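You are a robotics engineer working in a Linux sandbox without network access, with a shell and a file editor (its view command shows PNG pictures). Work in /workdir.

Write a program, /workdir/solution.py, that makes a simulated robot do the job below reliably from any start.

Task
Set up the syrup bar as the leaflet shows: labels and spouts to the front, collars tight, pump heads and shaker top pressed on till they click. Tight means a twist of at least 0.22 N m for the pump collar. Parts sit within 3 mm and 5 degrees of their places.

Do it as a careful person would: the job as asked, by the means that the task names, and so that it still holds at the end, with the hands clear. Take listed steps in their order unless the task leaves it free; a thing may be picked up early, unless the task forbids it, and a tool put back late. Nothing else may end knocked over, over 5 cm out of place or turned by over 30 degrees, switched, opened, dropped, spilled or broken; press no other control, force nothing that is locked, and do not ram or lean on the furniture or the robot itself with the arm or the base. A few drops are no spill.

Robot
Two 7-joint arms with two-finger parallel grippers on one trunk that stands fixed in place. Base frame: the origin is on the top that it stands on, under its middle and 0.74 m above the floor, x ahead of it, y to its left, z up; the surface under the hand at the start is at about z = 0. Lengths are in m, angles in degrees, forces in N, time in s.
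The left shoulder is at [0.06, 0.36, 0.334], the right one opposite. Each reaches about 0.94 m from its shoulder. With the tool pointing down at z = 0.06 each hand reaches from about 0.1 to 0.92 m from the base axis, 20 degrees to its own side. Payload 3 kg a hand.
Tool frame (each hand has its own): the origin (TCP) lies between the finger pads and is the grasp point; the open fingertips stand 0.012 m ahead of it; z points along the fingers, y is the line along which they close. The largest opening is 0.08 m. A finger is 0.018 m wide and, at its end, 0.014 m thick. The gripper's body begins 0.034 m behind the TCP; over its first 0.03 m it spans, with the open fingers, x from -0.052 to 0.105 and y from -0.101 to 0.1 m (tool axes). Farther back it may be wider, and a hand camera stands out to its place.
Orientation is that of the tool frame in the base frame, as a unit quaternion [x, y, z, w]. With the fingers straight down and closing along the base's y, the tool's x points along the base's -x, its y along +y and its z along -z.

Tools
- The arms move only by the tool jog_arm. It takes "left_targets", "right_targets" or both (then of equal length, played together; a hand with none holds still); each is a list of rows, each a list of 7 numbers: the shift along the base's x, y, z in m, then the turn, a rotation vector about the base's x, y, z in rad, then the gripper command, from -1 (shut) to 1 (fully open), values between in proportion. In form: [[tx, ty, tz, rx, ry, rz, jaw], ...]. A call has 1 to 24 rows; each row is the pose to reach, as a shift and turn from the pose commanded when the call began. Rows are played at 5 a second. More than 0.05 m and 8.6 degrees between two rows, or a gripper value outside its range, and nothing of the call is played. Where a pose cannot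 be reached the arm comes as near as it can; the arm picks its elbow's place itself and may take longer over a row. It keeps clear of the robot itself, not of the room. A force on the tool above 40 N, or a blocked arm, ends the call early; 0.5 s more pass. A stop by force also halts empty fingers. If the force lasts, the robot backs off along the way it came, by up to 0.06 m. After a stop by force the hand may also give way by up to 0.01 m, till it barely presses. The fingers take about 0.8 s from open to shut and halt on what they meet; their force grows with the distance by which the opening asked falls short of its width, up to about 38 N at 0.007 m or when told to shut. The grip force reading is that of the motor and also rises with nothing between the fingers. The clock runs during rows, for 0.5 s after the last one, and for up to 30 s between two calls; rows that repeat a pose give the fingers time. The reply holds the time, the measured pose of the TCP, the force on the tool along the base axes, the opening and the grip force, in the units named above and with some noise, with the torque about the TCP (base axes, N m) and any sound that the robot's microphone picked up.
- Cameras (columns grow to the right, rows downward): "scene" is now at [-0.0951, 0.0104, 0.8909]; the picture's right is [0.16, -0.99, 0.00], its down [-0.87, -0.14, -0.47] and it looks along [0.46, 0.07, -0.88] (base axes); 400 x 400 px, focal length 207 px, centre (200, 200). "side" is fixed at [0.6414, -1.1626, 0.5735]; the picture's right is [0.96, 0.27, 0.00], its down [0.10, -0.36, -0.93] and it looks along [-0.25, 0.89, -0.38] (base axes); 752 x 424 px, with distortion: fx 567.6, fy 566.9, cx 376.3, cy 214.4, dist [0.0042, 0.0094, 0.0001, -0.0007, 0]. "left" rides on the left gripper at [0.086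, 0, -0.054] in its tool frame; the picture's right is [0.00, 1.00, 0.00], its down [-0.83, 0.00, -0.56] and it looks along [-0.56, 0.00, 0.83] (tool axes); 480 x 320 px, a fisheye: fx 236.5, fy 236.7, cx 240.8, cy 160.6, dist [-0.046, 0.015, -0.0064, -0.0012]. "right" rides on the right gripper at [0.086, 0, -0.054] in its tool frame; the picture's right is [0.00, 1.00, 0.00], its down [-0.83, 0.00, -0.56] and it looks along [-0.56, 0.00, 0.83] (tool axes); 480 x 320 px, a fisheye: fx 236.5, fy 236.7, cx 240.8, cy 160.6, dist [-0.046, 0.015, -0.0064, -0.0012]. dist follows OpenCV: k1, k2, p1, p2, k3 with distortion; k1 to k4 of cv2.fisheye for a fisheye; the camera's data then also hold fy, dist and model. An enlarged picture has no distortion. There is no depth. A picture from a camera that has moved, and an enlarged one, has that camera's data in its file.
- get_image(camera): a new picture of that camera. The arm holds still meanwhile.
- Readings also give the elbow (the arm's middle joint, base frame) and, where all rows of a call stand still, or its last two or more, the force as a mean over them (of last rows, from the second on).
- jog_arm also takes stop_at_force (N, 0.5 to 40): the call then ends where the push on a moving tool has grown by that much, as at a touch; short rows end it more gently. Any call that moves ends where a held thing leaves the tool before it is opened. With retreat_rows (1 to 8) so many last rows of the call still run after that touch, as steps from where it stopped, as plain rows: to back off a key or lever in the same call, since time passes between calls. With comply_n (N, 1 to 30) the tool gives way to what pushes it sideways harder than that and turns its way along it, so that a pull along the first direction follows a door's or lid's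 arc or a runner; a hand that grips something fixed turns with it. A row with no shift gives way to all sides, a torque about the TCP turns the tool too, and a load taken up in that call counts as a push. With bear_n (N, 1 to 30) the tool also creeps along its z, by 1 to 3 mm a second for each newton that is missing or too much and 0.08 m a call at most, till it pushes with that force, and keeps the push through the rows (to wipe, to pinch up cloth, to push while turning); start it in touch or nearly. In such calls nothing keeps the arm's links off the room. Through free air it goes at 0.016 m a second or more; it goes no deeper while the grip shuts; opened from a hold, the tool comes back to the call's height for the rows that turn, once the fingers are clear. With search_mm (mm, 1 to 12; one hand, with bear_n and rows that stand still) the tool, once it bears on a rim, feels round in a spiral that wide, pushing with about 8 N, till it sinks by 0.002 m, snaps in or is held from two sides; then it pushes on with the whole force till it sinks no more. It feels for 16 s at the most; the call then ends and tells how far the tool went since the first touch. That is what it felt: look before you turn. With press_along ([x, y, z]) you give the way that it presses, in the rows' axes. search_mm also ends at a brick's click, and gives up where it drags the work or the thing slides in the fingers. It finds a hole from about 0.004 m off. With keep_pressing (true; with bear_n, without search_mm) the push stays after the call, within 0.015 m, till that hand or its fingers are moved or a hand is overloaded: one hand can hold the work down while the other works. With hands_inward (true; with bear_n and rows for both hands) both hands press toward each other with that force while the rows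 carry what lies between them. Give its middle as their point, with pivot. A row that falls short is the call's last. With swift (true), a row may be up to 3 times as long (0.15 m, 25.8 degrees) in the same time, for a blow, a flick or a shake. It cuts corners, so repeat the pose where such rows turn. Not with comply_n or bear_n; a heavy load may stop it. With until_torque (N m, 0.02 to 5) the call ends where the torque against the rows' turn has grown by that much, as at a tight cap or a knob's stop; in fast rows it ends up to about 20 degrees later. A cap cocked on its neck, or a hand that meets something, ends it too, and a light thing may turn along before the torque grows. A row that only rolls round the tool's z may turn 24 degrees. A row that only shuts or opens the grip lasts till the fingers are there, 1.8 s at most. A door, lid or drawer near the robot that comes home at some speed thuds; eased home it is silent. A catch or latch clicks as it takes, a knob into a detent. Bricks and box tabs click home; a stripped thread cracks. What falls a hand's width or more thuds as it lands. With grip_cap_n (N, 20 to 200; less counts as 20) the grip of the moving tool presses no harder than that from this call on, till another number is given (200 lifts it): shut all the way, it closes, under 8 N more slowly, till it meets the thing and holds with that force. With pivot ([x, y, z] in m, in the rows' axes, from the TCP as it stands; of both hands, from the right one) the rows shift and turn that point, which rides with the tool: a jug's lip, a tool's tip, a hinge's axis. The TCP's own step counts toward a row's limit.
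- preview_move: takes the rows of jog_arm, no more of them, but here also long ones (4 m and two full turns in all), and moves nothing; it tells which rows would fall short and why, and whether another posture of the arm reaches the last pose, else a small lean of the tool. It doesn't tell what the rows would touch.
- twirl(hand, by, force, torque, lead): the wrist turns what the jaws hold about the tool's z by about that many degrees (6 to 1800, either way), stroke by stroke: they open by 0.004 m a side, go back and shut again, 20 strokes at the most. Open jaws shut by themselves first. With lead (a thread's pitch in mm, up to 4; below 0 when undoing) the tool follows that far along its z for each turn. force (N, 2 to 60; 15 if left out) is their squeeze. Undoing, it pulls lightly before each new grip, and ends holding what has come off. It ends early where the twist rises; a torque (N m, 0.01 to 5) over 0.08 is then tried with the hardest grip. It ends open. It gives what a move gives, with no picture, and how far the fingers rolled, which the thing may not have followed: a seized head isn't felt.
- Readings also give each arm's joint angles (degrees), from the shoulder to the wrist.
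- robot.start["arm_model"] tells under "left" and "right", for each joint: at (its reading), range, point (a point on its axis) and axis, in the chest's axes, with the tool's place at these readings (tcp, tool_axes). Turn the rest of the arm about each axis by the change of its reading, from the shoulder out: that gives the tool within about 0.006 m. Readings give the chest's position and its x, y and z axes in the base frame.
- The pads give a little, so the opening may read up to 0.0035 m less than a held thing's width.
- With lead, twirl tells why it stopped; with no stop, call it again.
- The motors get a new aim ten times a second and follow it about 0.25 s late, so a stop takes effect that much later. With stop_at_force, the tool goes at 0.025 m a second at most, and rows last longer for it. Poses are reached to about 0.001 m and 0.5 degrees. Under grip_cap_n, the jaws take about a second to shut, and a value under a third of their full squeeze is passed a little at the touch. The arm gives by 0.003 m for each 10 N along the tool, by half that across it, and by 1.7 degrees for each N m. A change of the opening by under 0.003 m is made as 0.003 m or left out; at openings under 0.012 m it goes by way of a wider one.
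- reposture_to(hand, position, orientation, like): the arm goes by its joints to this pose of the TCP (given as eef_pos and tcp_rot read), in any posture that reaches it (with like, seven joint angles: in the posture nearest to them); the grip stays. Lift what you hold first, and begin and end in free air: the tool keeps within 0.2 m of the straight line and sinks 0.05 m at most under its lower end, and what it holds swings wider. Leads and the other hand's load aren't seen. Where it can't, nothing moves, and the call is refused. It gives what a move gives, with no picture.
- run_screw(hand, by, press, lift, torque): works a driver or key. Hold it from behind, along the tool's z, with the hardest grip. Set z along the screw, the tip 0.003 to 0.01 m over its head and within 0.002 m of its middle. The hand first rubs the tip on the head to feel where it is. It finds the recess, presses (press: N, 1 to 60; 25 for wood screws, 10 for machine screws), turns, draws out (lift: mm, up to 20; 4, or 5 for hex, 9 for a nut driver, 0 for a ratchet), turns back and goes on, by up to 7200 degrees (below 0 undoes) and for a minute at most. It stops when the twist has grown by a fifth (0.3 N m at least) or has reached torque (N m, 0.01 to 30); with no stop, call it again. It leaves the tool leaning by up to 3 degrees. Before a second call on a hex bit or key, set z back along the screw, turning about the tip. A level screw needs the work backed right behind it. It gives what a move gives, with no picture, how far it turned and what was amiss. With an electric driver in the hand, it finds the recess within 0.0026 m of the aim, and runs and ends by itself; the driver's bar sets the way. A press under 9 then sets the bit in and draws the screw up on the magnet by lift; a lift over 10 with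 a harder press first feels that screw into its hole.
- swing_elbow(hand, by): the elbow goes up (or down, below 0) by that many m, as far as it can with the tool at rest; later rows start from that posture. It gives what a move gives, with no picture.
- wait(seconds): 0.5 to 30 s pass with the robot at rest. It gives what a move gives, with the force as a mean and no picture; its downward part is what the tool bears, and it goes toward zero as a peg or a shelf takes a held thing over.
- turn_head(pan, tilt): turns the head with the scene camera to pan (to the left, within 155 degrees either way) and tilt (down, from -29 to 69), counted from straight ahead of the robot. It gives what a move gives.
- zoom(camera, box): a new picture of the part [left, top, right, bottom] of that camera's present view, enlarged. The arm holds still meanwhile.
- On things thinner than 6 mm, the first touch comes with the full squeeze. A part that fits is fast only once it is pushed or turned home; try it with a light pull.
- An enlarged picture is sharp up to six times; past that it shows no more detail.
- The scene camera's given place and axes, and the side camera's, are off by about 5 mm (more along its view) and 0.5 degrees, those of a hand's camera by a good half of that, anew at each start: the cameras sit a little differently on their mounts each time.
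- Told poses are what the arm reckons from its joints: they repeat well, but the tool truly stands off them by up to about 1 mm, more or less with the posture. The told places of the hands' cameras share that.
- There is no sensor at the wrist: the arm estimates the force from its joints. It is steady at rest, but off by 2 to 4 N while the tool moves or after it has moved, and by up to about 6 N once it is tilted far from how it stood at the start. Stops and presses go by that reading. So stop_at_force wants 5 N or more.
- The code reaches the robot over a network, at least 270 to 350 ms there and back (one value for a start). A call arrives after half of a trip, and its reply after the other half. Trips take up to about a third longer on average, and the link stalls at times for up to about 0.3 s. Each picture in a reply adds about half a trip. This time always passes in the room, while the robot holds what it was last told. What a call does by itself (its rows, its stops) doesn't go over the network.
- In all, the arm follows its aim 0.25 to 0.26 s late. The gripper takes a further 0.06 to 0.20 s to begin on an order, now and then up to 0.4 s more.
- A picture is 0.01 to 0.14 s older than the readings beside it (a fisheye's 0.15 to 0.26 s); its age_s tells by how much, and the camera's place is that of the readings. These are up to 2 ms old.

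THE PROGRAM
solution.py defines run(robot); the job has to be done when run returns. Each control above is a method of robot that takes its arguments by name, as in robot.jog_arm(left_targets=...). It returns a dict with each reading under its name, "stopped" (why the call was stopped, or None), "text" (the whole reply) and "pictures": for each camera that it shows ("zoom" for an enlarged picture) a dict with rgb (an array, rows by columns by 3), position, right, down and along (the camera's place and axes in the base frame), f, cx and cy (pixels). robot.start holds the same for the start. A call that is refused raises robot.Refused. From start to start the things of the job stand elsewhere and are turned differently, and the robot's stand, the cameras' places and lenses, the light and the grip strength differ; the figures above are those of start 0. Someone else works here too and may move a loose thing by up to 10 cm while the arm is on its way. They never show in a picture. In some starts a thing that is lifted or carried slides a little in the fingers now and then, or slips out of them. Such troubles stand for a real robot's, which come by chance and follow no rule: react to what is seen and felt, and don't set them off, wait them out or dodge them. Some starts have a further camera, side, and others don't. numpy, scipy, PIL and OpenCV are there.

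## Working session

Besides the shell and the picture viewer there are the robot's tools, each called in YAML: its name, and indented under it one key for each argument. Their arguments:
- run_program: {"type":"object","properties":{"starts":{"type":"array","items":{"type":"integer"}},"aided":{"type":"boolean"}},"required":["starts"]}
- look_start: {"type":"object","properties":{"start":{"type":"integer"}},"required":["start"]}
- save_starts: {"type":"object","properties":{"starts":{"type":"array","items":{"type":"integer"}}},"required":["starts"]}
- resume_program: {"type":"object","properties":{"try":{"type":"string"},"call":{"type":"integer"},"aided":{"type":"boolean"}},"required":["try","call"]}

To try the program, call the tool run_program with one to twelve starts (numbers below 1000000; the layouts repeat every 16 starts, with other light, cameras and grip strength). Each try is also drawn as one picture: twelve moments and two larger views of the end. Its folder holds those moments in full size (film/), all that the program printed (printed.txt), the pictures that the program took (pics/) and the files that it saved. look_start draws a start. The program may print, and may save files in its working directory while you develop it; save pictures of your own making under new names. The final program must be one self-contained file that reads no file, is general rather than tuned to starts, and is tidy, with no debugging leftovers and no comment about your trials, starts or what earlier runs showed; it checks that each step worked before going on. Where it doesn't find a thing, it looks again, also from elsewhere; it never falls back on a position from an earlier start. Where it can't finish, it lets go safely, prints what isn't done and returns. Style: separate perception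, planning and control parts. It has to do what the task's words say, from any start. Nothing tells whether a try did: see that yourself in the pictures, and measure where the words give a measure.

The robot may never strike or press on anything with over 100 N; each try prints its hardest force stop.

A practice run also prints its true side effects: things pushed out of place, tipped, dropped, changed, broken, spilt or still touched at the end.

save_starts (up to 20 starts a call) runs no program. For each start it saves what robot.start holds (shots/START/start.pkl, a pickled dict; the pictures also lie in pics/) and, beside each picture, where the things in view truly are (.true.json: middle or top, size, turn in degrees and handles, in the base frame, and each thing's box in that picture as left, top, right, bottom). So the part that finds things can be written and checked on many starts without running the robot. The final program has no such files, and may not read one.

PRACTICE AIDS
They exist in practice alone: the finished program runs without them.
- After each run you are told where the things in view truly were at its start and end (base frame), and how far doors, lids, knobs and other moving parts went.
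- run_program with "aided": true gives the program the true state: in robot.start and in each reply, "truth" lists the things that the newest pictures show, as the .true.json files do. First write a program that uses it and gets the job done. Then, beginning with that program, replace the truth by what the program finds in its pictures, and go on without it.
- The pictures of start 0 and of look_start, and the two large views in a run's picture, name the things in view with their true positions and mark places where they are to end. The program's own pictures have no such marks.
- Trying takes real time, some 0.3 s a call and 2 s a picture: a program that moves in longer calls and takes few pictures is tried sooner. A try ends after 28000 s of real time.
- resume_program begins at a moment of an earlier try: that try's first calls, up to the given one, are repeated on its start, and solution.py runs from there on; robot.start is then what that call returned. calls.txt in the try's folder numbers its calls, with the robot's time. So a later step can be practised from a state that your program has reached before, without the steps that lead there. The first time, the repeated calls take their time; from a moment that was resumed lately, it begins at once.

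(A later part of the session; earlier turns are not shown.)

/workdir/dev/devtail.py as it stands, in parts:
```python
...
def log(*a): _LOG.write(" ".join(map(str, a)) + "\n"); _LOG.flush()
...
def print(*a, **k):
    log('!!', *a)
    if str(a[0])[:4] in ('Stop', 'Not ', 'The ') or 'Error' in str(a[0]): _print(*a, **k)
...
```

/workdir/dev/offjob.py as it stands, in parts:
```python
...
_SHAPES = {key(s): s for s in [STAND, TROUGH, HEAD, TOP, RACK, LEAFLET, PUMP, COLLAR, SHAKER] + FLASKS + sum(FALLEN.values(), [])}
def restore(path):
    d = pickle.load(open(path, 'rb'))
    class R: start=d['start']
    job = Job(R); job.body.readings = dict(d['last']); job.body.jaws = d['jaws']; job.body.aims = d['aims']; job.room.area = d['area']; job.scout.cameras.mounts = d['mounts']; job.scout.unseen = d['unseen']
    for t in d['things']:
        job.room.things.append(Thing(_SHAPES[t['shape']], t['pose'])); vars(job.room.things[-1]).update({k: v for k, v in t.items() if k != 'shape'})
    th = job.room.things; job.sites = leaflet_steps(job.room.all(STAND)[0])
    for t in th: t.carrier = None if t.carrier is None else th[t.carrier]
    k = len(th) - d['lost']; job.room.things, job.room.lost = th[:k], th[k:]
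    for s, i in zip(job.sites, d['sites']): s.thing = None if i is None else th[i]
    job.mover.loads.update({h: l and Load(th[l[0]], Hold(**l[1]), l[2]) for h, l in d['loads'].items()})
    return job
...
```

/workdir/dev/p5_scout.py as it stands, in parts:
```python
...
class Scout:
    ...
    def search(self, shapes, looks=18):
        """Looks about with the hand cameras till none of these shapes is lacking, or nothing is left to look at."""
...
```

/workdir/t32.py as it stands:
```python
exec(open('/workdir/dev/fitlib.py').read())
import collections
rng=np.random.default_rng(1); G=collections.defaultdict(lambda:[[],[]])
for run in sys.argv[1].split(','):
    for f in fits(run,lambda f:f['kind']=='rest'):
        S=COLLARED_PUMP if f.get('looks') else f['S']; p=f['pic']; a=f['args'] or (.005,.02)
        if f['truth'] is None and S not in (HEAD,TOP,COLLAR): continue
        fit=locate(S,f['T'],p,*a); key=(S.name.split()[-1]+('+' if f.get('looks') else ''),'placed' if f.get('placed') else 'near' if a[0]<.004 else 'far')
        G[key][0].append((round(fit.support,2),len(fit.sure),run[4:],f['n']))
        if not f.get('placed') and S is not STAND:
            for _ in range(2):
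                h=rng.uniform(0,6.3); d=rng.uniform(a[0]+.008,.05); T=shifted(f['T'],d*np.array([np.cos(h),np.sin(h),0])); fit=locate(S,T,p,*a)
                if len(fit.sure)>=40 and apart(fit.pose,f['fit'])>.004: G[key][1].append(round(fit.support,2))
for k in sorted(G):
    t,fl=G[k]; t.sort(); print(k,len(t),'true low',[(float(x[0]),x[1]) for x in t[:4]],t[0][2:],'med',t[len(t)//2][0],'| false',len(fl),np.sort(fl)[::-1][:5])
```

```bash
cd /workdir && cat > dev/lx <<'E'
#!/usr/bin/env python3
# lx RUN KINDPREFIX [all]: episodes of x12 (DROPPED .. done/FAILED); only failed ones unless 'all'
import sys,re,itertools
L=open(f'/workdir/runs/{sys.argv[1]}/log.txt').read().split('\n'); ep=None
for l in L:
    if l.startswith('== DROPPED'): ep=[l]
    elif ep is not None:
        if re.search(r'^!!|found|TRUTH new|Traceback|Error',l) and 'injected' not in l or 'measure' in l and '#' in l[8:]:
            l=re.sub(r'^!! [^:]*: ','! ',l); l=re.sub(r'moved.*ERR','ERR',l); l=re.sub(r'moved.*','',l); ep.append(re.sub(r' +',' ',l).strip()[:110])
        if l.startswith('   done') or l.startswith('== FAILED'):
            name=' '.join(ep[0].split()[3:]).split('[')[0].strip()
            if (name==sys.argv[2] or name.endswith(sys.argv[2]) and sys.argv[2]!='pump') and (l[0]=='=' or len(sys.argv)>3):
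                print(sys.argv[1],ep[0],'FAILED' if l[0]=='=' else 'ok')
                out=[(k,len(list(g))) for k,g in itertools.groupby(ep[1:])]
                for k,n in out[:int(__import__('os').environ.get('N',14))]: print('   ',k,f'x{n}' if n>1 else '')
            ep=None
E
chmod +x dev/lx; for r in runs/033_*; do N=9 dev/lx $(basename $r) pump all; done
```

```text
033_start128 == DROPPED 318 pump [ 509. -317.  304.] FAILED
    #319 TRUTH new place pump [0.589, -0.465, 0.01] 48.0 85 
    #361 found pump#0 [ 26. 268. 0.] 
    #363 measure pump#0 0.24 284 
    ! the pump is not where it was 
    #371 found pump#0 [-30. 286. 0.] 
    ! there is no way to get there x8
033_start130 == DROPPED 258 pump [ 511. -101.  313.] FAILED
    #259 TRUTH new place pump [0.518, 0.016, 0.01] -20.0 85 
    #260 found pump#0 [520. 38. 0.] ERR [ 0.6 -0. -0. ] yaw -74.2 tilt 0.0/85 
    #263 measure pump#0 0.74 351 ERR [ 0. -1. -0.1] yaw -74.2 tilt 0.0/85 
    ! the pump has fallen and can't be stood up 
    #264 measure pump#0 0.72 351 ERR [ 0. -0.9 -0. ] yaw -74.2 tilt 0.0/85 
    ! the pump has fallen and can't be stood up 
    #265 measure pump#0 0.72 351 ERR [ 0. -0.9 -0.1] yaw -74.2 tilt 0.0/85 
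    ! the pump has fallen and can't be stood up 
    #266 measure pump#0 0.73 351 ERR [ 0.1 -0.9 -0.1] yaw -74.2 tilt 0.0/85 
033_start130 == DROPPED 291 pump [ 502. -144.  311.] FAILED
    ! a pump is not to be found 
    #397 found pump#0 [555. -41. 0.] 
    #399 measure pump#0 0.28 313 
    ! the pump is not where it was 
    #424 found pump#0 [ 439. -104. 0.] 
    #427 measure pump#0 0.37 348 
    ! the pump is not where it was 
    #454 found pump#0 [ 400. -443. 0.] 
    #458 measure pump#0 0.13 280 
033_start131 == DROPPED 193 pump [ 467. -377.  307.] ok
    #213 found pump#0 [ 574. -813. 0.] 
033_start131 == DROPPED 248 pump [ 482. -469.  294.] FAILED
    #249 TRUTH new place pump [0.5, -0.149, 0.01] 167.0 85 
    #253 found pump#0 [ 496. -169. 0.] ERR [ 1.3 1. -0. ] yaw -90.1 tilt 0.0/85 
    #255 measure pump#0 0.77 350 ERR [1. 0.8 0. ] yaw -90.0 tilt 0.0/85 
    #271 TRUTH new place pump collar [0.239, -0.032, 0.02] 81.0 3 
    #272 TRUTH new place pump collar [0.239, -0.031, 0.01] 81.0 3 
    #278 measure pump#0 0.79 351 ERR [1. 0.7 0. ] yaw -89.9 tilt 0.0/85 
    #294 reposture_to {} REFUSED it found no way there; nothing x3
    #305 TRUTH new place pump head [0.42, 0.188, 0.011] 91.0 0 
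    #310 measure pump#0 0.79 351 ERR [1.2 0.6 0. ] yaw -89.9 tilt 0.0/85 
033_start131 == DROPPED 339 pump [ 485. -537.  286.] FAILED
    #357 found pump#0 [ 543. -806. 0.] 
    #360 measure pump#0 0.44 303 
    ! the pump is not where it was 
    #379 found pump#0 [ 563. -813. 0.] 
    ! the pump is not where it was 
    ! a pump is not to be found 
    #469 found pump#0 [ 547. -813. 0.] 
    ! the pump is not where it was 
    ! a pump is not to be found 
033_start133 == DROPPED 288 pump [ 490. -340.  295.] FAILED
    #289 TRUTH new place pump [0.387, -0.354, 0.019] 127.0 99 
    ! a pump is not to be found 
    #383 found pump#0 [568. 173. 0.] 
    #385 measure pump#0 0.32 316 
    ! the pump is not where it was 
    #455 found pump#0 [561. 6. 0.] 
    #457 measure pump#0 0.46 346 
    ! the pump is not where it was 
    #509 found pump#0 [ 763. -862. 0.] 
033_start135 == DROPPED 1152 pump [469. -29. 300.] FAILED
    #1154 found pump#0 [539. 107. 0.] ERR [-0.2 -0.1 -0. ] yaw 87.1 tilt 0.0/85 
    #1156 measure pump#0 0.68 352 ERR [ 0.1 -0.6 -0.1] yaw 87.1 tilt 0.0/85 
    ! the pump has fallen and can't be stood up 
    #1157 measure pump#0 0.69 352 ERR [ 0.1 -0.6 -0.1] yaw 87.0 tilt 0.0/85 
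    ! the pump has fallen and can't be stood up 
    #1158 measure pump#0 0.7 352 ERR [ 0.1 -0.6 -0.1] yaw 87.0 tilt 0.0/85 
    ! the pump has fallen and can't be stood up 
    #1159 measure pump#0 0.69 352 ERR [ 0.1 -0.6 -0.1] yaw 87.1 tilt 0.0/85 
    ! the pump has fallen and can't be stood up 
```

```bash
cd /workdir && for k in collar head shaker flask trough; do for r in runs/033_*; do N=9 dev/lx $(basename $r) $k; done; done
```

```text
033_start129 == DROPPED 323 pump collar [ 253. -349.  147.] FAILED
    #382 found pump collar#0 [ 188. -393. 0.] 
    #387 measure pump collar#1 0.18 113 
    ! the pump collar is not where it was 
    #446 found pump collar#0 [ 182. -376. 0.] 
    ! the pump collar is not where it was 
    #511 found pump collar#0 [ 191. -380. 0.] 
    #516 measure pump collar#0 0.31 61 
    ! the pump collar is not where it was 
    ! a pump collar is not to be found 
033_start131 == DROPPED 1161 pump head [ 343. -523.   59.] FAILED
    #1164 found pump head#2 [ 296. -545. 0.] ERR [ 1.3 -0.2 -0.6] yaw 179.9 tilt 0.0/180 
    #1166 measure pump head#2 0.79 203 ERR [ 1.2 0.5 -0.6] yaw -179.9 tilt 0.0/180 
    #1169 measure pump head#2 0.69 179 ERR [ 1.4 0.5 -0.6] yaw -179.7 tilt 0.0/180 
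    #1172 measure pump head#2 0.66 213 ERR [ 1.4 -0. -0.6] yaw -179.8 tilt 0.0/180 
    #1175 TRUTH new place pump head [0.284, -0.527, 0.05] 37.0 180 
    #1176 TRUTH new place pump head [0.284, -0.527, 0.25] 37.0 180 
    #1177 TRUTH new place pump head [0.19, -0.09, 0.25] 151.0 180 
    #1178 TRUTH new place pump head [0.19, -0.091, 0.05] 151.0 180 
    #1181 TRUTH new place pump head [0.189, -0.09, 0.022] 150.0 179 
033_start133 == DROPPED 863 pump head [236. 297. 105.] FAILED
    #865 found pump head#0 [145. 411. 0.] 
    #868 measure pump head#2 0.5 200 
    #883 TRUTH new place sprinkle shaker [0.221, 0.01, 0.045] 72.0 0 
    #884 TRUTH new place sprinkle shaker [0.221, 0.01, 0.034] 72.0 0 
    #890 measure pump head#1 0.59 49 
    ! there is no way to get there x6
033_start134 == DROPPED 1385 pump head [273. 224.  75.] FAILED
    #1387 found pump head#2 [203. 160. 0.] 
    #1389 measure pump head#2 0.69 213 
    #1392 measure pump head#2 0.7 214 
    #1395 measure pump head#2 0.67 175 
    #1407 measure pump head#2 0.69 213 
    #1411 measure pump head#2 0.77 200 
    #1414 measure pump head#2 0.67 202 
    #1428 measure pump head#2 0.71 211 
    #1432 measure pump head#2 0.76 200 
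033_start133 == DROPPED 912 sprinkle shaker [226.  17. 140.] FAILED
    #913 TRUTH new place sprinkle shaker [0.214, 0.184, 0.021] 112.0 91 
    #914 found sprinkle shaker#0 [223. 177. 0.] ERR [12.5 -6.3 1. ] yaw 81.9 tilt 0.0/91 
    #917 measure sprinkle shaker#0 0.41 302 ERR [ 0.4 -0.5 0.9] yaw 85.6 tilt 0.0/91 
    #922 measure sprinkle shaker#0 0.48 298 ERR [ 0.4 -0.5 0.8] yaw 85.8 tilt 0.0/91 
    #925 measure sprinkle shaker#0 0.41 245 ERR [1. 0.5 0.9] yaw 84.2 tilt 0.0/91 
    #930 TRUTH new place sprinkle shaker [0.214, 0.184, 0.061] 111.0 91 
    #931 TRUTH new place sprinkle shaker [0.214, 0.184, 0.192] 111.0 91 
    ! the part slipped from the fingers 
    #954 TRUTH new place sprinkle shaker [0.273, -0.023, 0.178] -11.0 30 
033_start135 == DROPPED 1024 chocolate flask [350. 234. 267.] FAILED
    #1026 found chocolate flask#0 [267. 256. 0.] ERR [-10.4 12.7 -20. ] yaw 91.2 tilt 0.0/92 
    #1028 measure chocolate flask#0 0.49 158 
    #1048 TRUTH new place raspberry syrup flask [0.383, -0.31, 0.079] 59.0 0 
    #1049 TRUTH new place raspberry syrup flask [0.384, -0.31, 0.068] 59.0 0 
    #1054 measure chocolate flask#0 0.43 159 
    ! the chocolate flask has fallen and can't be stood up 
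    #1055 measure chocolate flask#0 0.47 159 
    ! the chocolate flask has fallen and can't be stood up 
    #1056 measure chocolate flask#0 0.46 159 
033_start134 == DROPPED 100 drip trough [266.  24. 115.] FAILED
    #165 found pump collar [ 227. -413. 0.] ERR [-0.4 0.2 -0.5] yaw -0.0 tilt 0.0/0 
    ! a drip trough is not to be found x9
033_start135 == DROPPED 63 drip trough [202. 204. 131.] FAILED
    ! a drip trough is not to be found x3
    #452 reposture_to {} REFUSED it found no way there; nothing 
    ! a drip trough is not to be found x6
```

```bash
cd /workdir && W=200 dev/lg 033_start131 1173 1215 | grep -v TRUTH | head -40; N=60 dev/lx 033_start134 head | tail -32;  N=60 dev/lx 033_start133 shaker | tail -n +9 | head -20; grep -h 'TRUTH new place drip' runs/033_start13[45]/log.txt | head
```

```text
#1173 jog r d=[0.1 -0.5 -0.1] j=0.15 n=1 p [0.2966 -0.5451 0.0178] F [0.2 -1.1 -0.2] w 0.0451 0.0 
#1174 jog r d=[0. 0. 0.] j=-1.00 n=1 p [0.2965 -0.5451 0.0177] F [0.0 -1.0 -0.3] w 0.0273 36.0 
#1175 jog r d=[0. 0. 40.] j=-1.00 n=3 p [0.2966 -0.5446 0.0573] F [0.0 -0.8 -0.5] w 0.0273 36.0 
 #1179 in hand 0.71 194 [-0.4 -0.9 -0. ] [-0.1 0. -1.2] ERR [0.5 1.4 0.1] yaw 180.0 tilt 0.5/180 | before ERR [-0.6 1.7 0.2] yaw 179.0 tilt 0.2/180
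#1180 jog r d=[-1. 0.2 0.1] r1.2 j=-1.00 n=1 p [0.199 -0.0717 0.0578] F [1.9 -1.9 -2.5] w 0.0271 35.9 
#1181 jog {F8} r d=[0. 0. -28.] j=-1.00 n=2 p [0.1995 -0.0713 0.0295] F [1.2 -1.2 -1.7] w 0.0271 35.9 
#1182 jog {F7} r d=[0. 0. -12.] j=-1.00 n=7 p [0.1996 -0.0714 0.0181] F [1.5 -1.5 -0.9] w 0.0271 35.8 
#1183 jog r d=[0. 0. 0.] j=0.15 n=1 p [0.1996 -0.0714 0.018] F [1.6 -1.7 -2.1] w 0.0462 0.0 
#1184 jog r d=[17.2 30.3 60.7] j=0.15 n=4 p [0.2163 -0.0417 0.0787] F [1.4 -1.2 -2.2] w 0.0462 0.0 
 #1190 measure pump head#2 0.68 213 moved [0. 0. -0.] 0.0 ERR [-0. 0.3 -0.6] yaw -179.4 tilt 0.0/180
#1192 jog l d=[0. 0. 0.] j=1.00 n=1 p [0.2023 -0.0978 0.0827] F [-0.6 -0.1 1.2] w 0.08 0.0 
 #1193 measure pump head#2 0.75 200 moved [0.3 0.4 -0. ] -0.2 ERR [0.2 0.7 -0.6] yaw -179.6 tilt 0.0/180
#1194 jog l d=[-4.3 2.9 -19.3] j=1.00 n=2 p [0.1975 -0.0954 0.0637] F [-1.0 0.2 2.8] w 0.08 0.0 
#1195 jog {F10} l d=[-11.3 6.4 -48.3] j=1.00 n=3 p [0.1858 -0.0884 0.0155] F [-0.2 -0.7 1.2] w 0.08 0.0 
 #1196 measure pump head#2 0.68 204 moved [-0.1 0.2 -0. ] 0.5 ERR [0.3 0.8 -0.6] yaw -179.0 tilt 0.0/180
#1197 jog l d=[0.3 -0.1 -0. ] j=1.00 n=1 p [0.186 -0.0883 0.0155] F [-0.1 -1.2 1.2] w 0.08 0.0 
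#1198 jog l d=[0. 0. 0.] j=-1.00 n=1 p [0.186 -0.0883 0.0155] F [-0.3 -1.2 1.4] w 0.0683 36.2 
#1199 jog l d=[0. 0. 40.] j=-1.00 n=3 p [0.1861 -0.0887 0.0555] F [-0.4 0.0 0.3] w 0.0683 36.0 
 #1200 in hand 0.72 201 [0.3 0.4 0.3] [0.2 -0. 0.4] ERR [0.3 0.9 0.2] yaw -179.3 tilt 0.3/180 | before ERR [0.4 0.4 0.4] yaw -179.0 tilt 0.0/180
#1201 jog l d=[0.2 0.5 0.3] r0.6 j=-1.00 n=1 p [0.1865 -0.0886 0.0554] F [0.2 -0.7 0.7] w 0.0683 35.9 
#1202 jog {F8} l d=[0. 0. -28.] j=-1.00 n=2 p [0.1857 -0.0876 0.0274] F [-0.1 0.2 2.2] w 0.0683 36.4 
#1203 jog {F7} l d=[0. 0. -12.] j=-1.00 n=7 p [0.1857 -0.0883 0.0152] F [0.3 0.6 3.5] w 0.0683 36.1 
#1204 jog l d=[0. 0. 0.] j=1.00 n=1 p [0.1867 -0.0881 0.0153] F [0.6 -0.1 1.5] w 0.08 0.0 
#1205 jog l d=[15.5 -9.1 67.7] j=1.00 n=4 p [0.2021 -0.0979 0.084] F [-0.5 0.3 0.6] w 0.08 0.1 
 #1207 measure pump head#2 0.69 213 moved [0. 0. -0.] 0.0 ERR [0.2 0.1 -0.6] yaw -178.9 tilt 0.0/180
#1209 jog l d=[0. 0. 0.] j=1.00 n=1 p [0.2013 -0.0973 0.0829] F [0.0 0.6 1.8] w 0.08 0.1 
 #1210 measure pump head#2 0.73 200 moved [-0.5 -0.1 -0.1] -0.2 ERR [-0.4 0.1 -0.7] yaw -179.1 tilt 0.0/180
#1211 jog l d=[-5.1 2.5 -19.3] j=1.00 n=2 p [0.1966 -0.095 0.0634] F [0.5 1.1 1.0] w 0.08 0.1 
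#1212 jog {F10} l d=[-11.2 6.5 -48.3] j=1.00 n=3 p [0.1857 -0.0884 0.0151] F [0.6 0.8 1.9] w 0.08 0.2 
 #1213 measure pump head#2 0.69 203 moved [0.1 0.1 -0. ] 0.5 ERR [-0.2 0.1 -0.6] yaw -178.6 tilt 0.0/180
#1214 jog l d=[0. 0. 0.] j=-1.00 n=1 p [0.1856 -0.0885 0.0152] F [0.6 0.8 1.9] w 0.0683 35.7 
#1215 jog l d=[0. 0. 40.] j=-1.00 n=3 p [0.1855 -0.0889 0.0559] F [-0.7 0.6 0.0] w 0.0683 35.9 
    #1548 measure pump head#2 0.77 200 
    #1551 measure pump head#2 0.68 202 
    #1563 measure pump head#2 0.69 211 
    #1567 measure pump head#2 0.78 200 
    #1570 measure pump head#2 0.67 202 
    #1583 measure pump head#2 0.68 211 
    ! the pump head has fallen and can't be stood up 
    #1584 measure pump head#2 0.68 211 
    #1588 measure pump head#2 0.75 200 
    #1591 measure pump head#2 0.64 202 
    #1602 measure pump head#2 0.68 211 
    #1606 measure pump head#2 0.75 200 
    #1609 measure pump head#2 0.65 204 
    #1621 measure pump head#2 0.68 211 
    #1625 measure pump head#2 0.76 200 
    #1628 measure pump head#2 0.64 202 
    #1639 measure pump head#2 0.7 211 
    #1643 measure pump head#2 0.77 200 
    #1646 measure pump head#2 0.66 202 
    #1659 measure pump head#2 0.68 211 
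    #1663 measure pump head#2 0.76 200 
    #1666 measure pump head#2 0.67 202 
    #1679 measure pump head#2 0.67 211 
    ! the pump head has fallen and can't be stood up 
    #1680 measure pump head#2 0.67 211 
    #1684 measure pump head#2 0.77 200 
    #1687 measure pump head#2 0.65 202 
    #1698 measure pump head#2 0.71 211 
    #1702 measure pump head#2 0.77 200 
    #1705 measure pump head#2 0.68 202 
    #1718 measure pump head#2 0.68 211 
    #1722 measure pump head#2 0.77 200 
    ! the part slipped from the fingers 
    #954 TRUTH new place sprinkle shaker [0.273, -0.023, 0.178] -11.0 30 
    #955 found sprinkle shaker#0 [128. 108. 0.] 
    #956 TRUTH new place sprinkle shaker [0.142, 0.118, 0.174] 52.0 30 
    #957 TRUTH new place sprinkle shaker [0.142, 0.117, 0.114] 52.0 30 
    ! the sprinkle shaker is not where it was 
    #959 TRUTH new place sprinkle shaker [0.166, 0.074, 0.179] -11.0 30 
    #960 found sprinkle shaker#0 [ 21. 205. 0.] 
    #962 TRUTH new place sprinkle shaker [0.153, 0.139, 0.139] -65.0 30 
    #963 TRUTH new place sprinkle shaker [0.057, 0.154, 0.095] -68.0 30 
    #964 TRUTH new place sprinkle shaker [0.019, 0.189, 0.114] -77.0 30 
    #965 measure sprinkle shaker#0 0.16 232 
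    ! the sprinkle shaker is not where it was 
    #967 TRUTH new place sprinkle shaker [0.179, 0.102, 0.103] -63.0 30 
    #968 TRUTH new place sprinkle shaker [0.074, 0.166, 0.178] -41.0 29 
    #970 TRUTH new place sprinkle shaker [0.137, 0.094, 0.178] -11.0 30 
    #971 found sprinkle shaker#0 [-25. 185. 0.] 
    #972 TRUTH new place sprinkle shaker [0.06, -0.08, 0.606] -60.0 32 
    #973 TRUTH new place sprinkle shaker [-0.234, -0.226, 0.642] -10.0 32 
    #974 TRUTH new place sprinkle shaker [-0.475, -0.153, 0.515] -67.0 40 
   #100 TRUTH new place drip trough [0.276, 0.028, 0.024] 78.0 15
   #1229 TRUTH new place drip trough [0.263, 0.033, 0.01] 88.0 0
   #1274 TRUTH new place drip trough [0.27, 0.038, 0.01] 89.0 0
   #63 TRUTH new place drip trough [0.251, 0.26, 0.019] -118.0 10
   #1024 TRUTH new place drip trough [0.242, 0.265, 0.01] -116.0 0
```

```bash
cd /workdir && export OMP_NUM_THREADS=1 OPENBLAS_NUM_THREADS=1 && sed -i "s/^def restore(path):/_SHAPES['x'] = Shape('x', HEAD.creases, HEAD.opaque, HEAD.bulk)\ndef restore(path):/" dev/offjob.py && W=170 dev/lg 033_start133 926 931 | grep -v TRUTH; cat dev/fitlib.py | head -20; python3 dev/t35.py pump 033_start128:319:361:0.589:-0.465
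```

```text
#926 jog r d=[0.6 0.7 -0.3] r0.9 j=0.55 n=1 p [0.2228 0.1869 0.0221] F [-1.0 -0.8 -0.2] w 0.0609 0.1 
#927 jog r d=[-0. -0.1 0.3] r0.6 j=0.55 n=1 p [0.2229 0.1867 0.0222] F [-1.5 -0.6 0.3] w 0.0609 0.1 
#928 jog r d=[-0.1 0. 0.3] j=0.55 n=1 p [0.2227 0.1868 0.0231] F [-0.7 -2.0 -0.7] w 0.0609 0.1 
#929 jog r d=[0. 0. 0.] j=-1.00 n=1 p [0.2228 0.1867 0.0229] F [-0.6 -2.1 -0.5] w 0.0435 33.2 
#930 jog r d=[0. 0. 40.] j=-1.00 n=3 p [0.2225 0.1863 0.0631] F [-3.1 -2.0 -1.3] w 0.0435 32.9 
exec(open('/workdir/dev/offjob.py').read())
sys.path.insert(0,'/workdir/dev'); from lib import *
_src=open('/workdir/dev/off.py').read(); exec(_src[_src.index('def overlay'):])
CEN = {'stand': (0, 0, .022), 'drip trough': (0, 0, .01), 'pump': (0, 0, .078), 'pump collar': (0, 0, .0085), 'pump head': (0, -.0205, .0105), 'sprinkle shaker': (0, 0, .034), 'shaker top': (0, 0, .008)}
def fits(run, pick=lambda f: True):
    F=[f for f in pickle.load(open(f'/workdir/runs/{run}/fits.pkl','rb')) if pick(f)]
    meta=pickle.load(open(f'/workdir/runs/{run}/pics.pkl','rb'))
    files=[f for f in sorted(glob.glob(f'/workdir/runs/{run}/pics/*zoom.png'),key=lambda f:int(f.split('/')[-1].split('_')[0])) if not f.split('/')[-1].startswith('000_')][-len(meta):]
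    byn={m['n']:f for m,f in zip(meta,files)}
    for f in F:
        p=Picture(load_pic(byn[f['n']]),f['camera'],blockers=[Solid(*b) for b in f['blockers']]); p.pose=f['eye']; f['pic']=p; f['S']=_SHAPES[f['shape']]; f['run']=run
    return F
def err(f,T):
    t=f['truth']
    return (apply(T,CEN.get(f['shape'],(0,0,.0675)))-t['centre'])*1000 if t else np.full(3,np.nan)
128 320 [ 0.52 -0.22] ['0.57@418', '0.39@187', '0.35@184'] 12s
128 323 [0.31 0.14] ['0.29@741', '0.24@745', '0.24@732'] 13s
128 336 [ 0.77 -0.74] ['0.37@513', '0.37@467', '0.35@259'] 18s
128 342 [0.64 0.19] ['0.49@639', '0.46@700', '0.42@701'] 15s
128 347 [ 0.55 -0.26] ['0.54@297', '0.31@45', '0.31@247'] 15s
128 350 [ 0.43 -0.23] ['0.42@305', '0.37@164', '0.26@225'] 16s
128 354 [ 0.61 -0.16] ['0.51@271', '0.44@454', '0.44@270'] 16s
128 358 [0.15 0.34] ['0.50@920', '0.43@972', '0.41@970'] 16s
128 361 [0.07 0.29] ['0.57@940', '0.48@990', '0.47@989'] 15s
```

View /workdir/v/a.png

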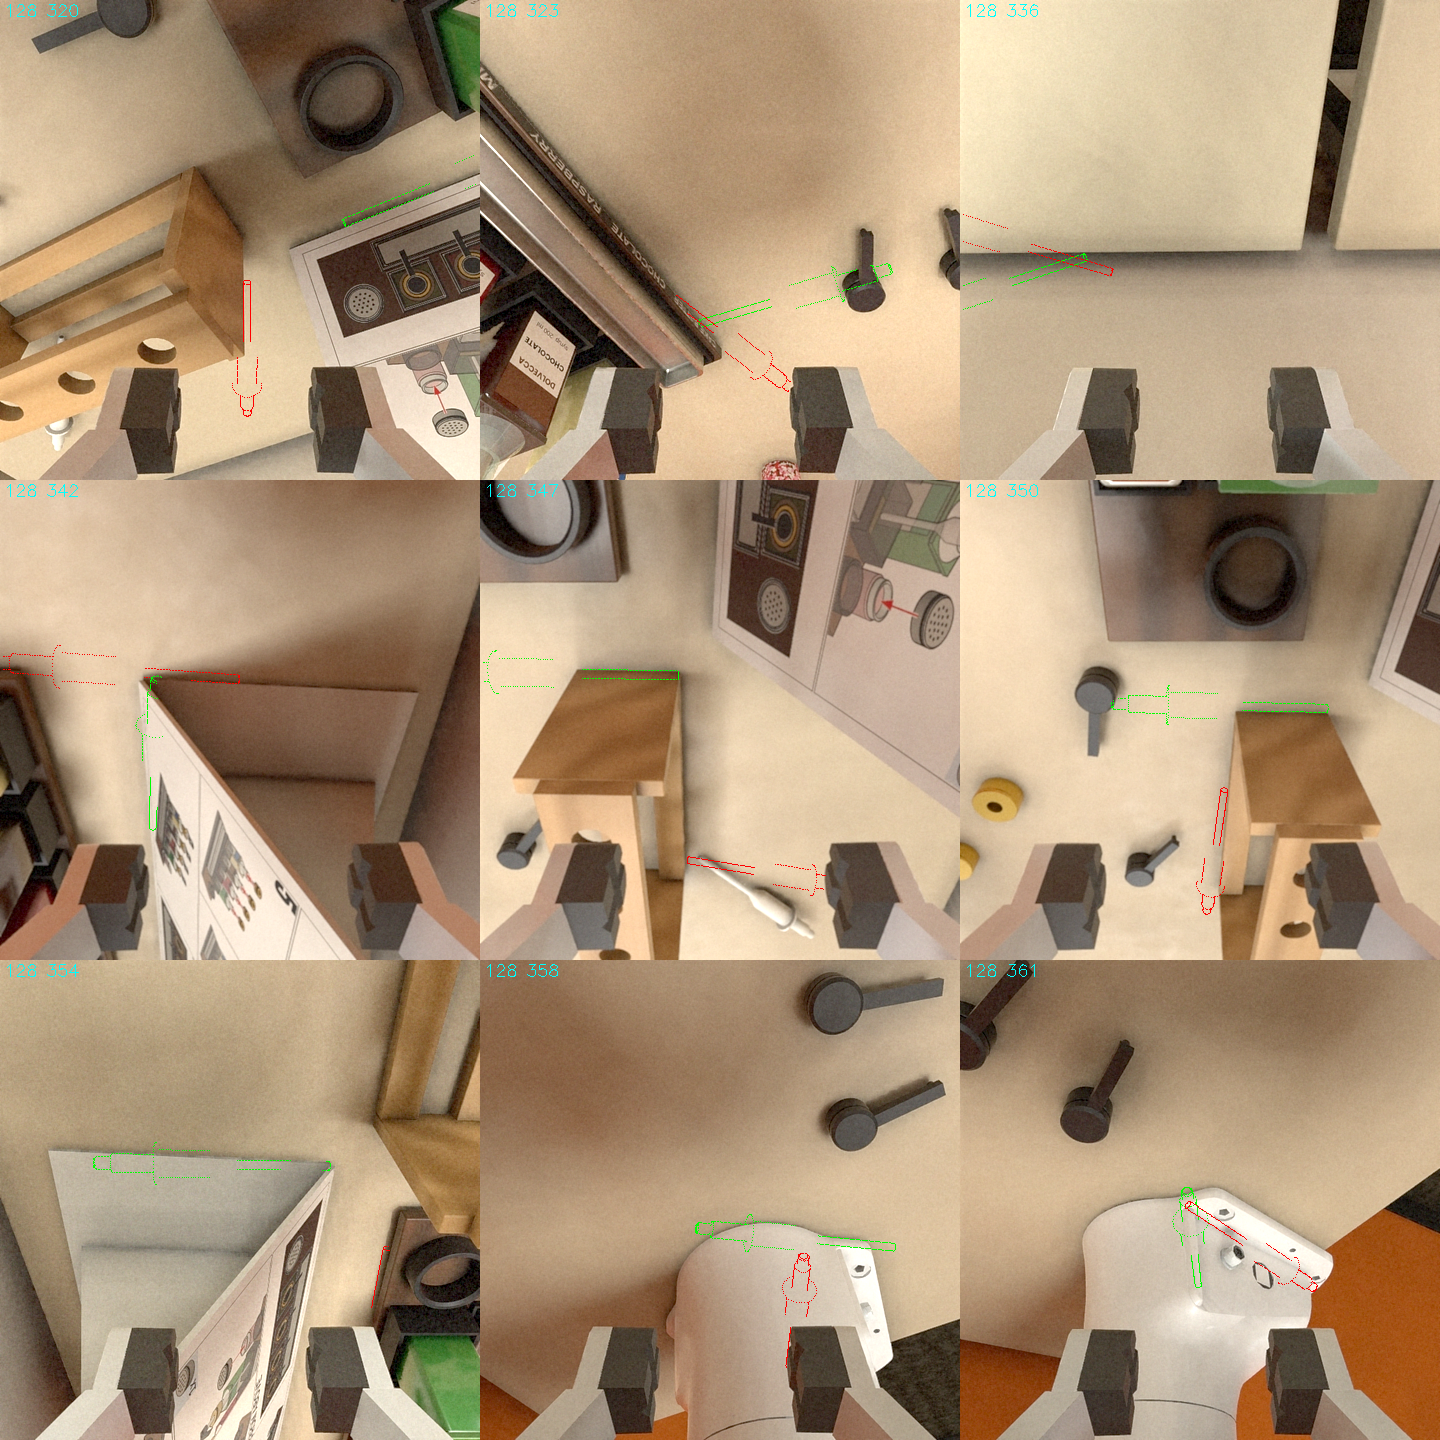

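```bash
cd /workdir && R=1 W=190 dev/lg 033_start133 930 940 | grep -v TRUTH | head; cat dev/t32.py; grep -h "TRUTH new place pump \[" runs/03[013]_*/log.txt | awk '$NF>60' | wc -l;  grep "TRUTH new place pump \[" runs/03[013]_*/log.txt | awk '$NF>60 && $(NF-2)+0<0.04' | cut -c6-120
```

```text
#930 jog r d=[0. 0. 40.] j=-1.00 n=3 p [0.2225 0.1863 0.0631] F [-3.1 -2.0 -1.3] w 0.0435 32.9 
#931 rep r p [0.2232 0.1862 0.1934] F [-2.1 -0.4 -3.8] w 0.0435 33.2 dq 2 
#932 rep r p [0.2192 0.0095 0.1419] F [-7.4 2.4 -0.5] w 0.0435 32.9 dq 2 
#933 rep r p [0.2199 0.0093 0.0814] F [-5.5 1.8 -0.6] w 0.0435 32.6 dq 1 
 #934 in hand 0.64 245 [-0.6 0.3 1.1] [-0. -0.9 -1.3] ERR [-0.7 0.6 0.4] yaw 163.9 tilt 89.0/2 | before ERR [-0.2 1.2 1.4] yaw 162.2 tilt 89.9/2
#935 jog r d=[0.3 0.7 0.9] r1.5 j=-1.00 n=1 p [0.2205 0.0104 0.0829] F [-5.3 2.1 -0.2] w 0.0435 32.6 
#936 jog {F8} r d=[0. 0. -28.] j=-1.00 n=2 p [0.22 0.0094 0.0552] F [-6.4 1.4 0.6] w 0.0435 32.7 
#937 jog {F7} r d=[0. 0. -12.] j=-1.00 n=7 p [0.2201 0.0101 0.0436] F [-5.0 2.3 4.7] w 0.0435 32.7 
#938 jog r d=[0. 0. 0.] j=0.55 n=1 p [0.2201 0.0101 0.0436] F [-4.9 2.7 1.1] w 0.0624 0.0 
#939 jog r d=[0.2 64. 28.3] j=0.55 n=4 p [0.2198 0.0741 0.0709] F [-4.9 2.0 -0.2] w 0.0624 0.1 
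# can fallen parts be turned up? (planner only)
exec(open('/workdir/dev/offjob.py').read())
import glob
rng=np.random.default_rng(int(sys.argv[1]))
for kind in [COLLAR,TOP,HEAD,SHAKER,PUMP,FLASKS[0]]:
  for shape in FALLEN[kind]:
    out=[]
    for run in sys.argv[2:]:
        job=restore(min(glob.glob(f'/workdir/runs/{run}/cp_*.pkl'),key=lambda p:int(p.split('_')[-1][:-4])))
        room,pl=job.room,job.planner
        thing=room.all(kind)[0]; c=thing.pose[:2,3].copy(); thing.carrier=None
        for _ in range(200):
            T=upright(*(c+rng.normal(0,.05,2)),0,rng.uniform(-np.pi,np.pi))
            if distances(room.bulk([thing])+[cylinder(.1,(0,.3),*a.base[:2,3]) for a in job.body.arms.values()],apply(T,shape.points)).min()>0: break
        thing.shape,thing.pose,thing.fell=shape,T,True
        t0=time.time(); holds=[HOLDS[shape]]; res='unreach'
        if pl.within_reach(thing,holds):
          res='none'
          for k,targets in enumerate(pl.rests(thing)):
            plan=pl.transfer(thing,holds,targets,holds[0].lift)
            if plan:
                load,picks=plan; g=load.grip; S=targets[0]@g
                tl=lambda G: round(np.degrees(np.arcsin(G[2,0])))
                res=f"{k}:{picks[0].hand[0]} {-tl(g)}>{-tl(S)} z{S[2,3]*1000:.0f}"; break
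        out.append(f'{res} {time.time()-t0:.0f}s')
    print(key(shape),out,flush=True)
47
030_start112/log.txt:   #244 TRUTH new place pump [0.164, -0.181, 0.01] -33.0 85
030_start114/log.txt:   #256 TRUTH new place pump [0.46, -0.076, 0.01] 124.0 85
030_start120/log.txt:   #215 TRUTH new place pump [0.39, 0.629, 0.01] 93.0 85
030_start127/log.txt:   #263 TRUTH new place pump [0.415, 0.49, 0.01] -5.0 85
031_start112/log.txt:   #278 TRUTH new place pump [0.423, 0.537, 0.01] 175.0 85
031_start112/log.txt:   #406 TRUTH new place pump [0.422, 0.535, 0.022] -172.0 104
031_start112/log.txt:   #408 TRUTH new place pump [0.425, 0.546, 0.018] -171.0 96
031_start114/log.txt:   #526 TRUTH new place pump [0.25, 0.57, 0.01] -104.0 85
031_start117/log.txt:   #212 TRUTH new place pump [0.11, 0.07, 0.01] -64.0 85
031_start120/log.txt:   #294 TRUTH new place pump [0.215, 0.068, 0.01] -56.0 85
031_start120/log.txt:   #368 TRUTH new place pump [0.232, 0.074, 0.01] -119.0 85
031_start121/log.txt:   #322 TRUTH new place pump [0.33, 0.493, 0.01] -157.0 85
031_start127/log.txt:   #409 TRUTH new place pump [0.101, 0.112, 0.01] -90.0 85
033_start128/log.txt:   #318 TRUTH new place pump [0.584, -0.314, 0.012] -54.0 83
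033_start128/log.txt:   #319 TRUTH new place pump [0.589, -0.465, 0.01] 48.0 85
033_start130/log.txt:   #258 TRUTH new place pump [0.52, 0.041, 0.027] -29.0 86
033_start130/log.txt:   #259 TRUTH new place pump [0.518, 0.016, 0.01] -20.0 85
033_start131/log.txt:   #193 TRUTH new place pump [0.431, -0.274, 0.037] -179.0 94
033_start131/log.txt:   #249 TRUTH new place pump [0.5, -0.149, 0.01] 167.0 85
033_start133/log.txt:   #289 TRUTH new place pump [0.387, -0.354, 0.019] 127.0 99
033_start135/log.txt:   #1152 TRUTH new place pump [0.526, 0.09, 0.01] 145.0 85
```

```bash
cd /workdir && R=1 W=190 dev/lg 033_start133 939 956 | grep -v TRUTH | head -24
```

```text
#939 jog r d=[0.2 64. 28.3] j=0.55 n=4 p [0.2198 0.0741 0.0709] F [-4.9 2.0 -0.2] w 0.0624 0.1 
#940 rep r p [0.2191 0.0738 0.2712] F [-3.0 1.7 -2.2] w 0.0624 0.0 dq 1 
#941 rep r p [0.2355 -0.0261 0.2178] F [-1.9 0.0 -3.5] w 0.0624 0.1 dq 1 
#942 rep r p [0.2356 -0.026 0.1582] F [-0.1 0.3 0.4] w 0.0624 0.0 dq 1 
 #943 measure sprinkle shaker 0.49 301 moved [-0. 0. -0.] -0.1 ERR [-1.5 -0.6 -0. ] yaw -0.0 tilt 0.0/0
#944 rep r p [0.22 0.0424 0.2373] F [-3.4 0.8 -0.1] w 0.0624 0.1 dq 1 
#945 rep r p [0.2198 0.0429 0.1077] F [-2.2 1.3 0.2] w 0.0624 0.1 dq 2 
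#946 jog r d=[0. 0. 0.] j=0.55 n=1 p [0.2199 0.0427 0.1074] F [-2.3 1.3 0.3] w 0.0624 0.1 
 #947 measure sprinkle shaker 0.66 245 moved [0.1 -0. 0.2] 0.0 ERR [-1.3 -0.6 0.2] yaw 0.0 tilt 0.0/0
#948 jog r d=[0.1 -10. -17.3] j=0.55 n=2 p [0.2196 0.0323 0.0903] F [-2.4 0.3 0.9] w 0.0624 0.0 
#949 jog {F10} r d=[-0.1 -25. -43.3] j=0.55 n=3 p [0.2197 0.007 0.0469] F [-1.8 1.9 -0.2] w 0.0624 0.0 
 #950 measure sprinkle shaker 0.64 288 moved [-0. 0.1 0.4] -0.1 ERR [-1.3 -0.6 0.4] yaw 0.0 tilt 0.0/0
#951 jog r d=[0. 0. 0.] j=-1.00 n=1 p [0.2197 0.0073 0.0471] F [-2.1 1.8 -0.6] w 0.0435 33.1 
#952 jog r d=[0. 0. 40.] j=-1.00 n=3 p [0.2196 0.0075 0.0869] F [-3.4 1.7 -3.2] w 0.0381 32.6 
!! sprinkle shaker: the part slipped from the fingers
#953 rep r p [0.2198 0.0071 0.1464] F [-1.4 0.3 -3.0] w 0.0381 31.7 dq 0 
#954 rep r p [0.2915 -0.034 0.2141] F [-1.6 0.1 -2.7] w 0.0381 32.2 dq 1 
 #955 found sprinkle shaker#0 [128. 108. 0.] 
#956 rep r p [0.1589 0.129 0.2095] F [-1.8 0.7 -1.3] w 0.0381 32.0 dq 6 
```

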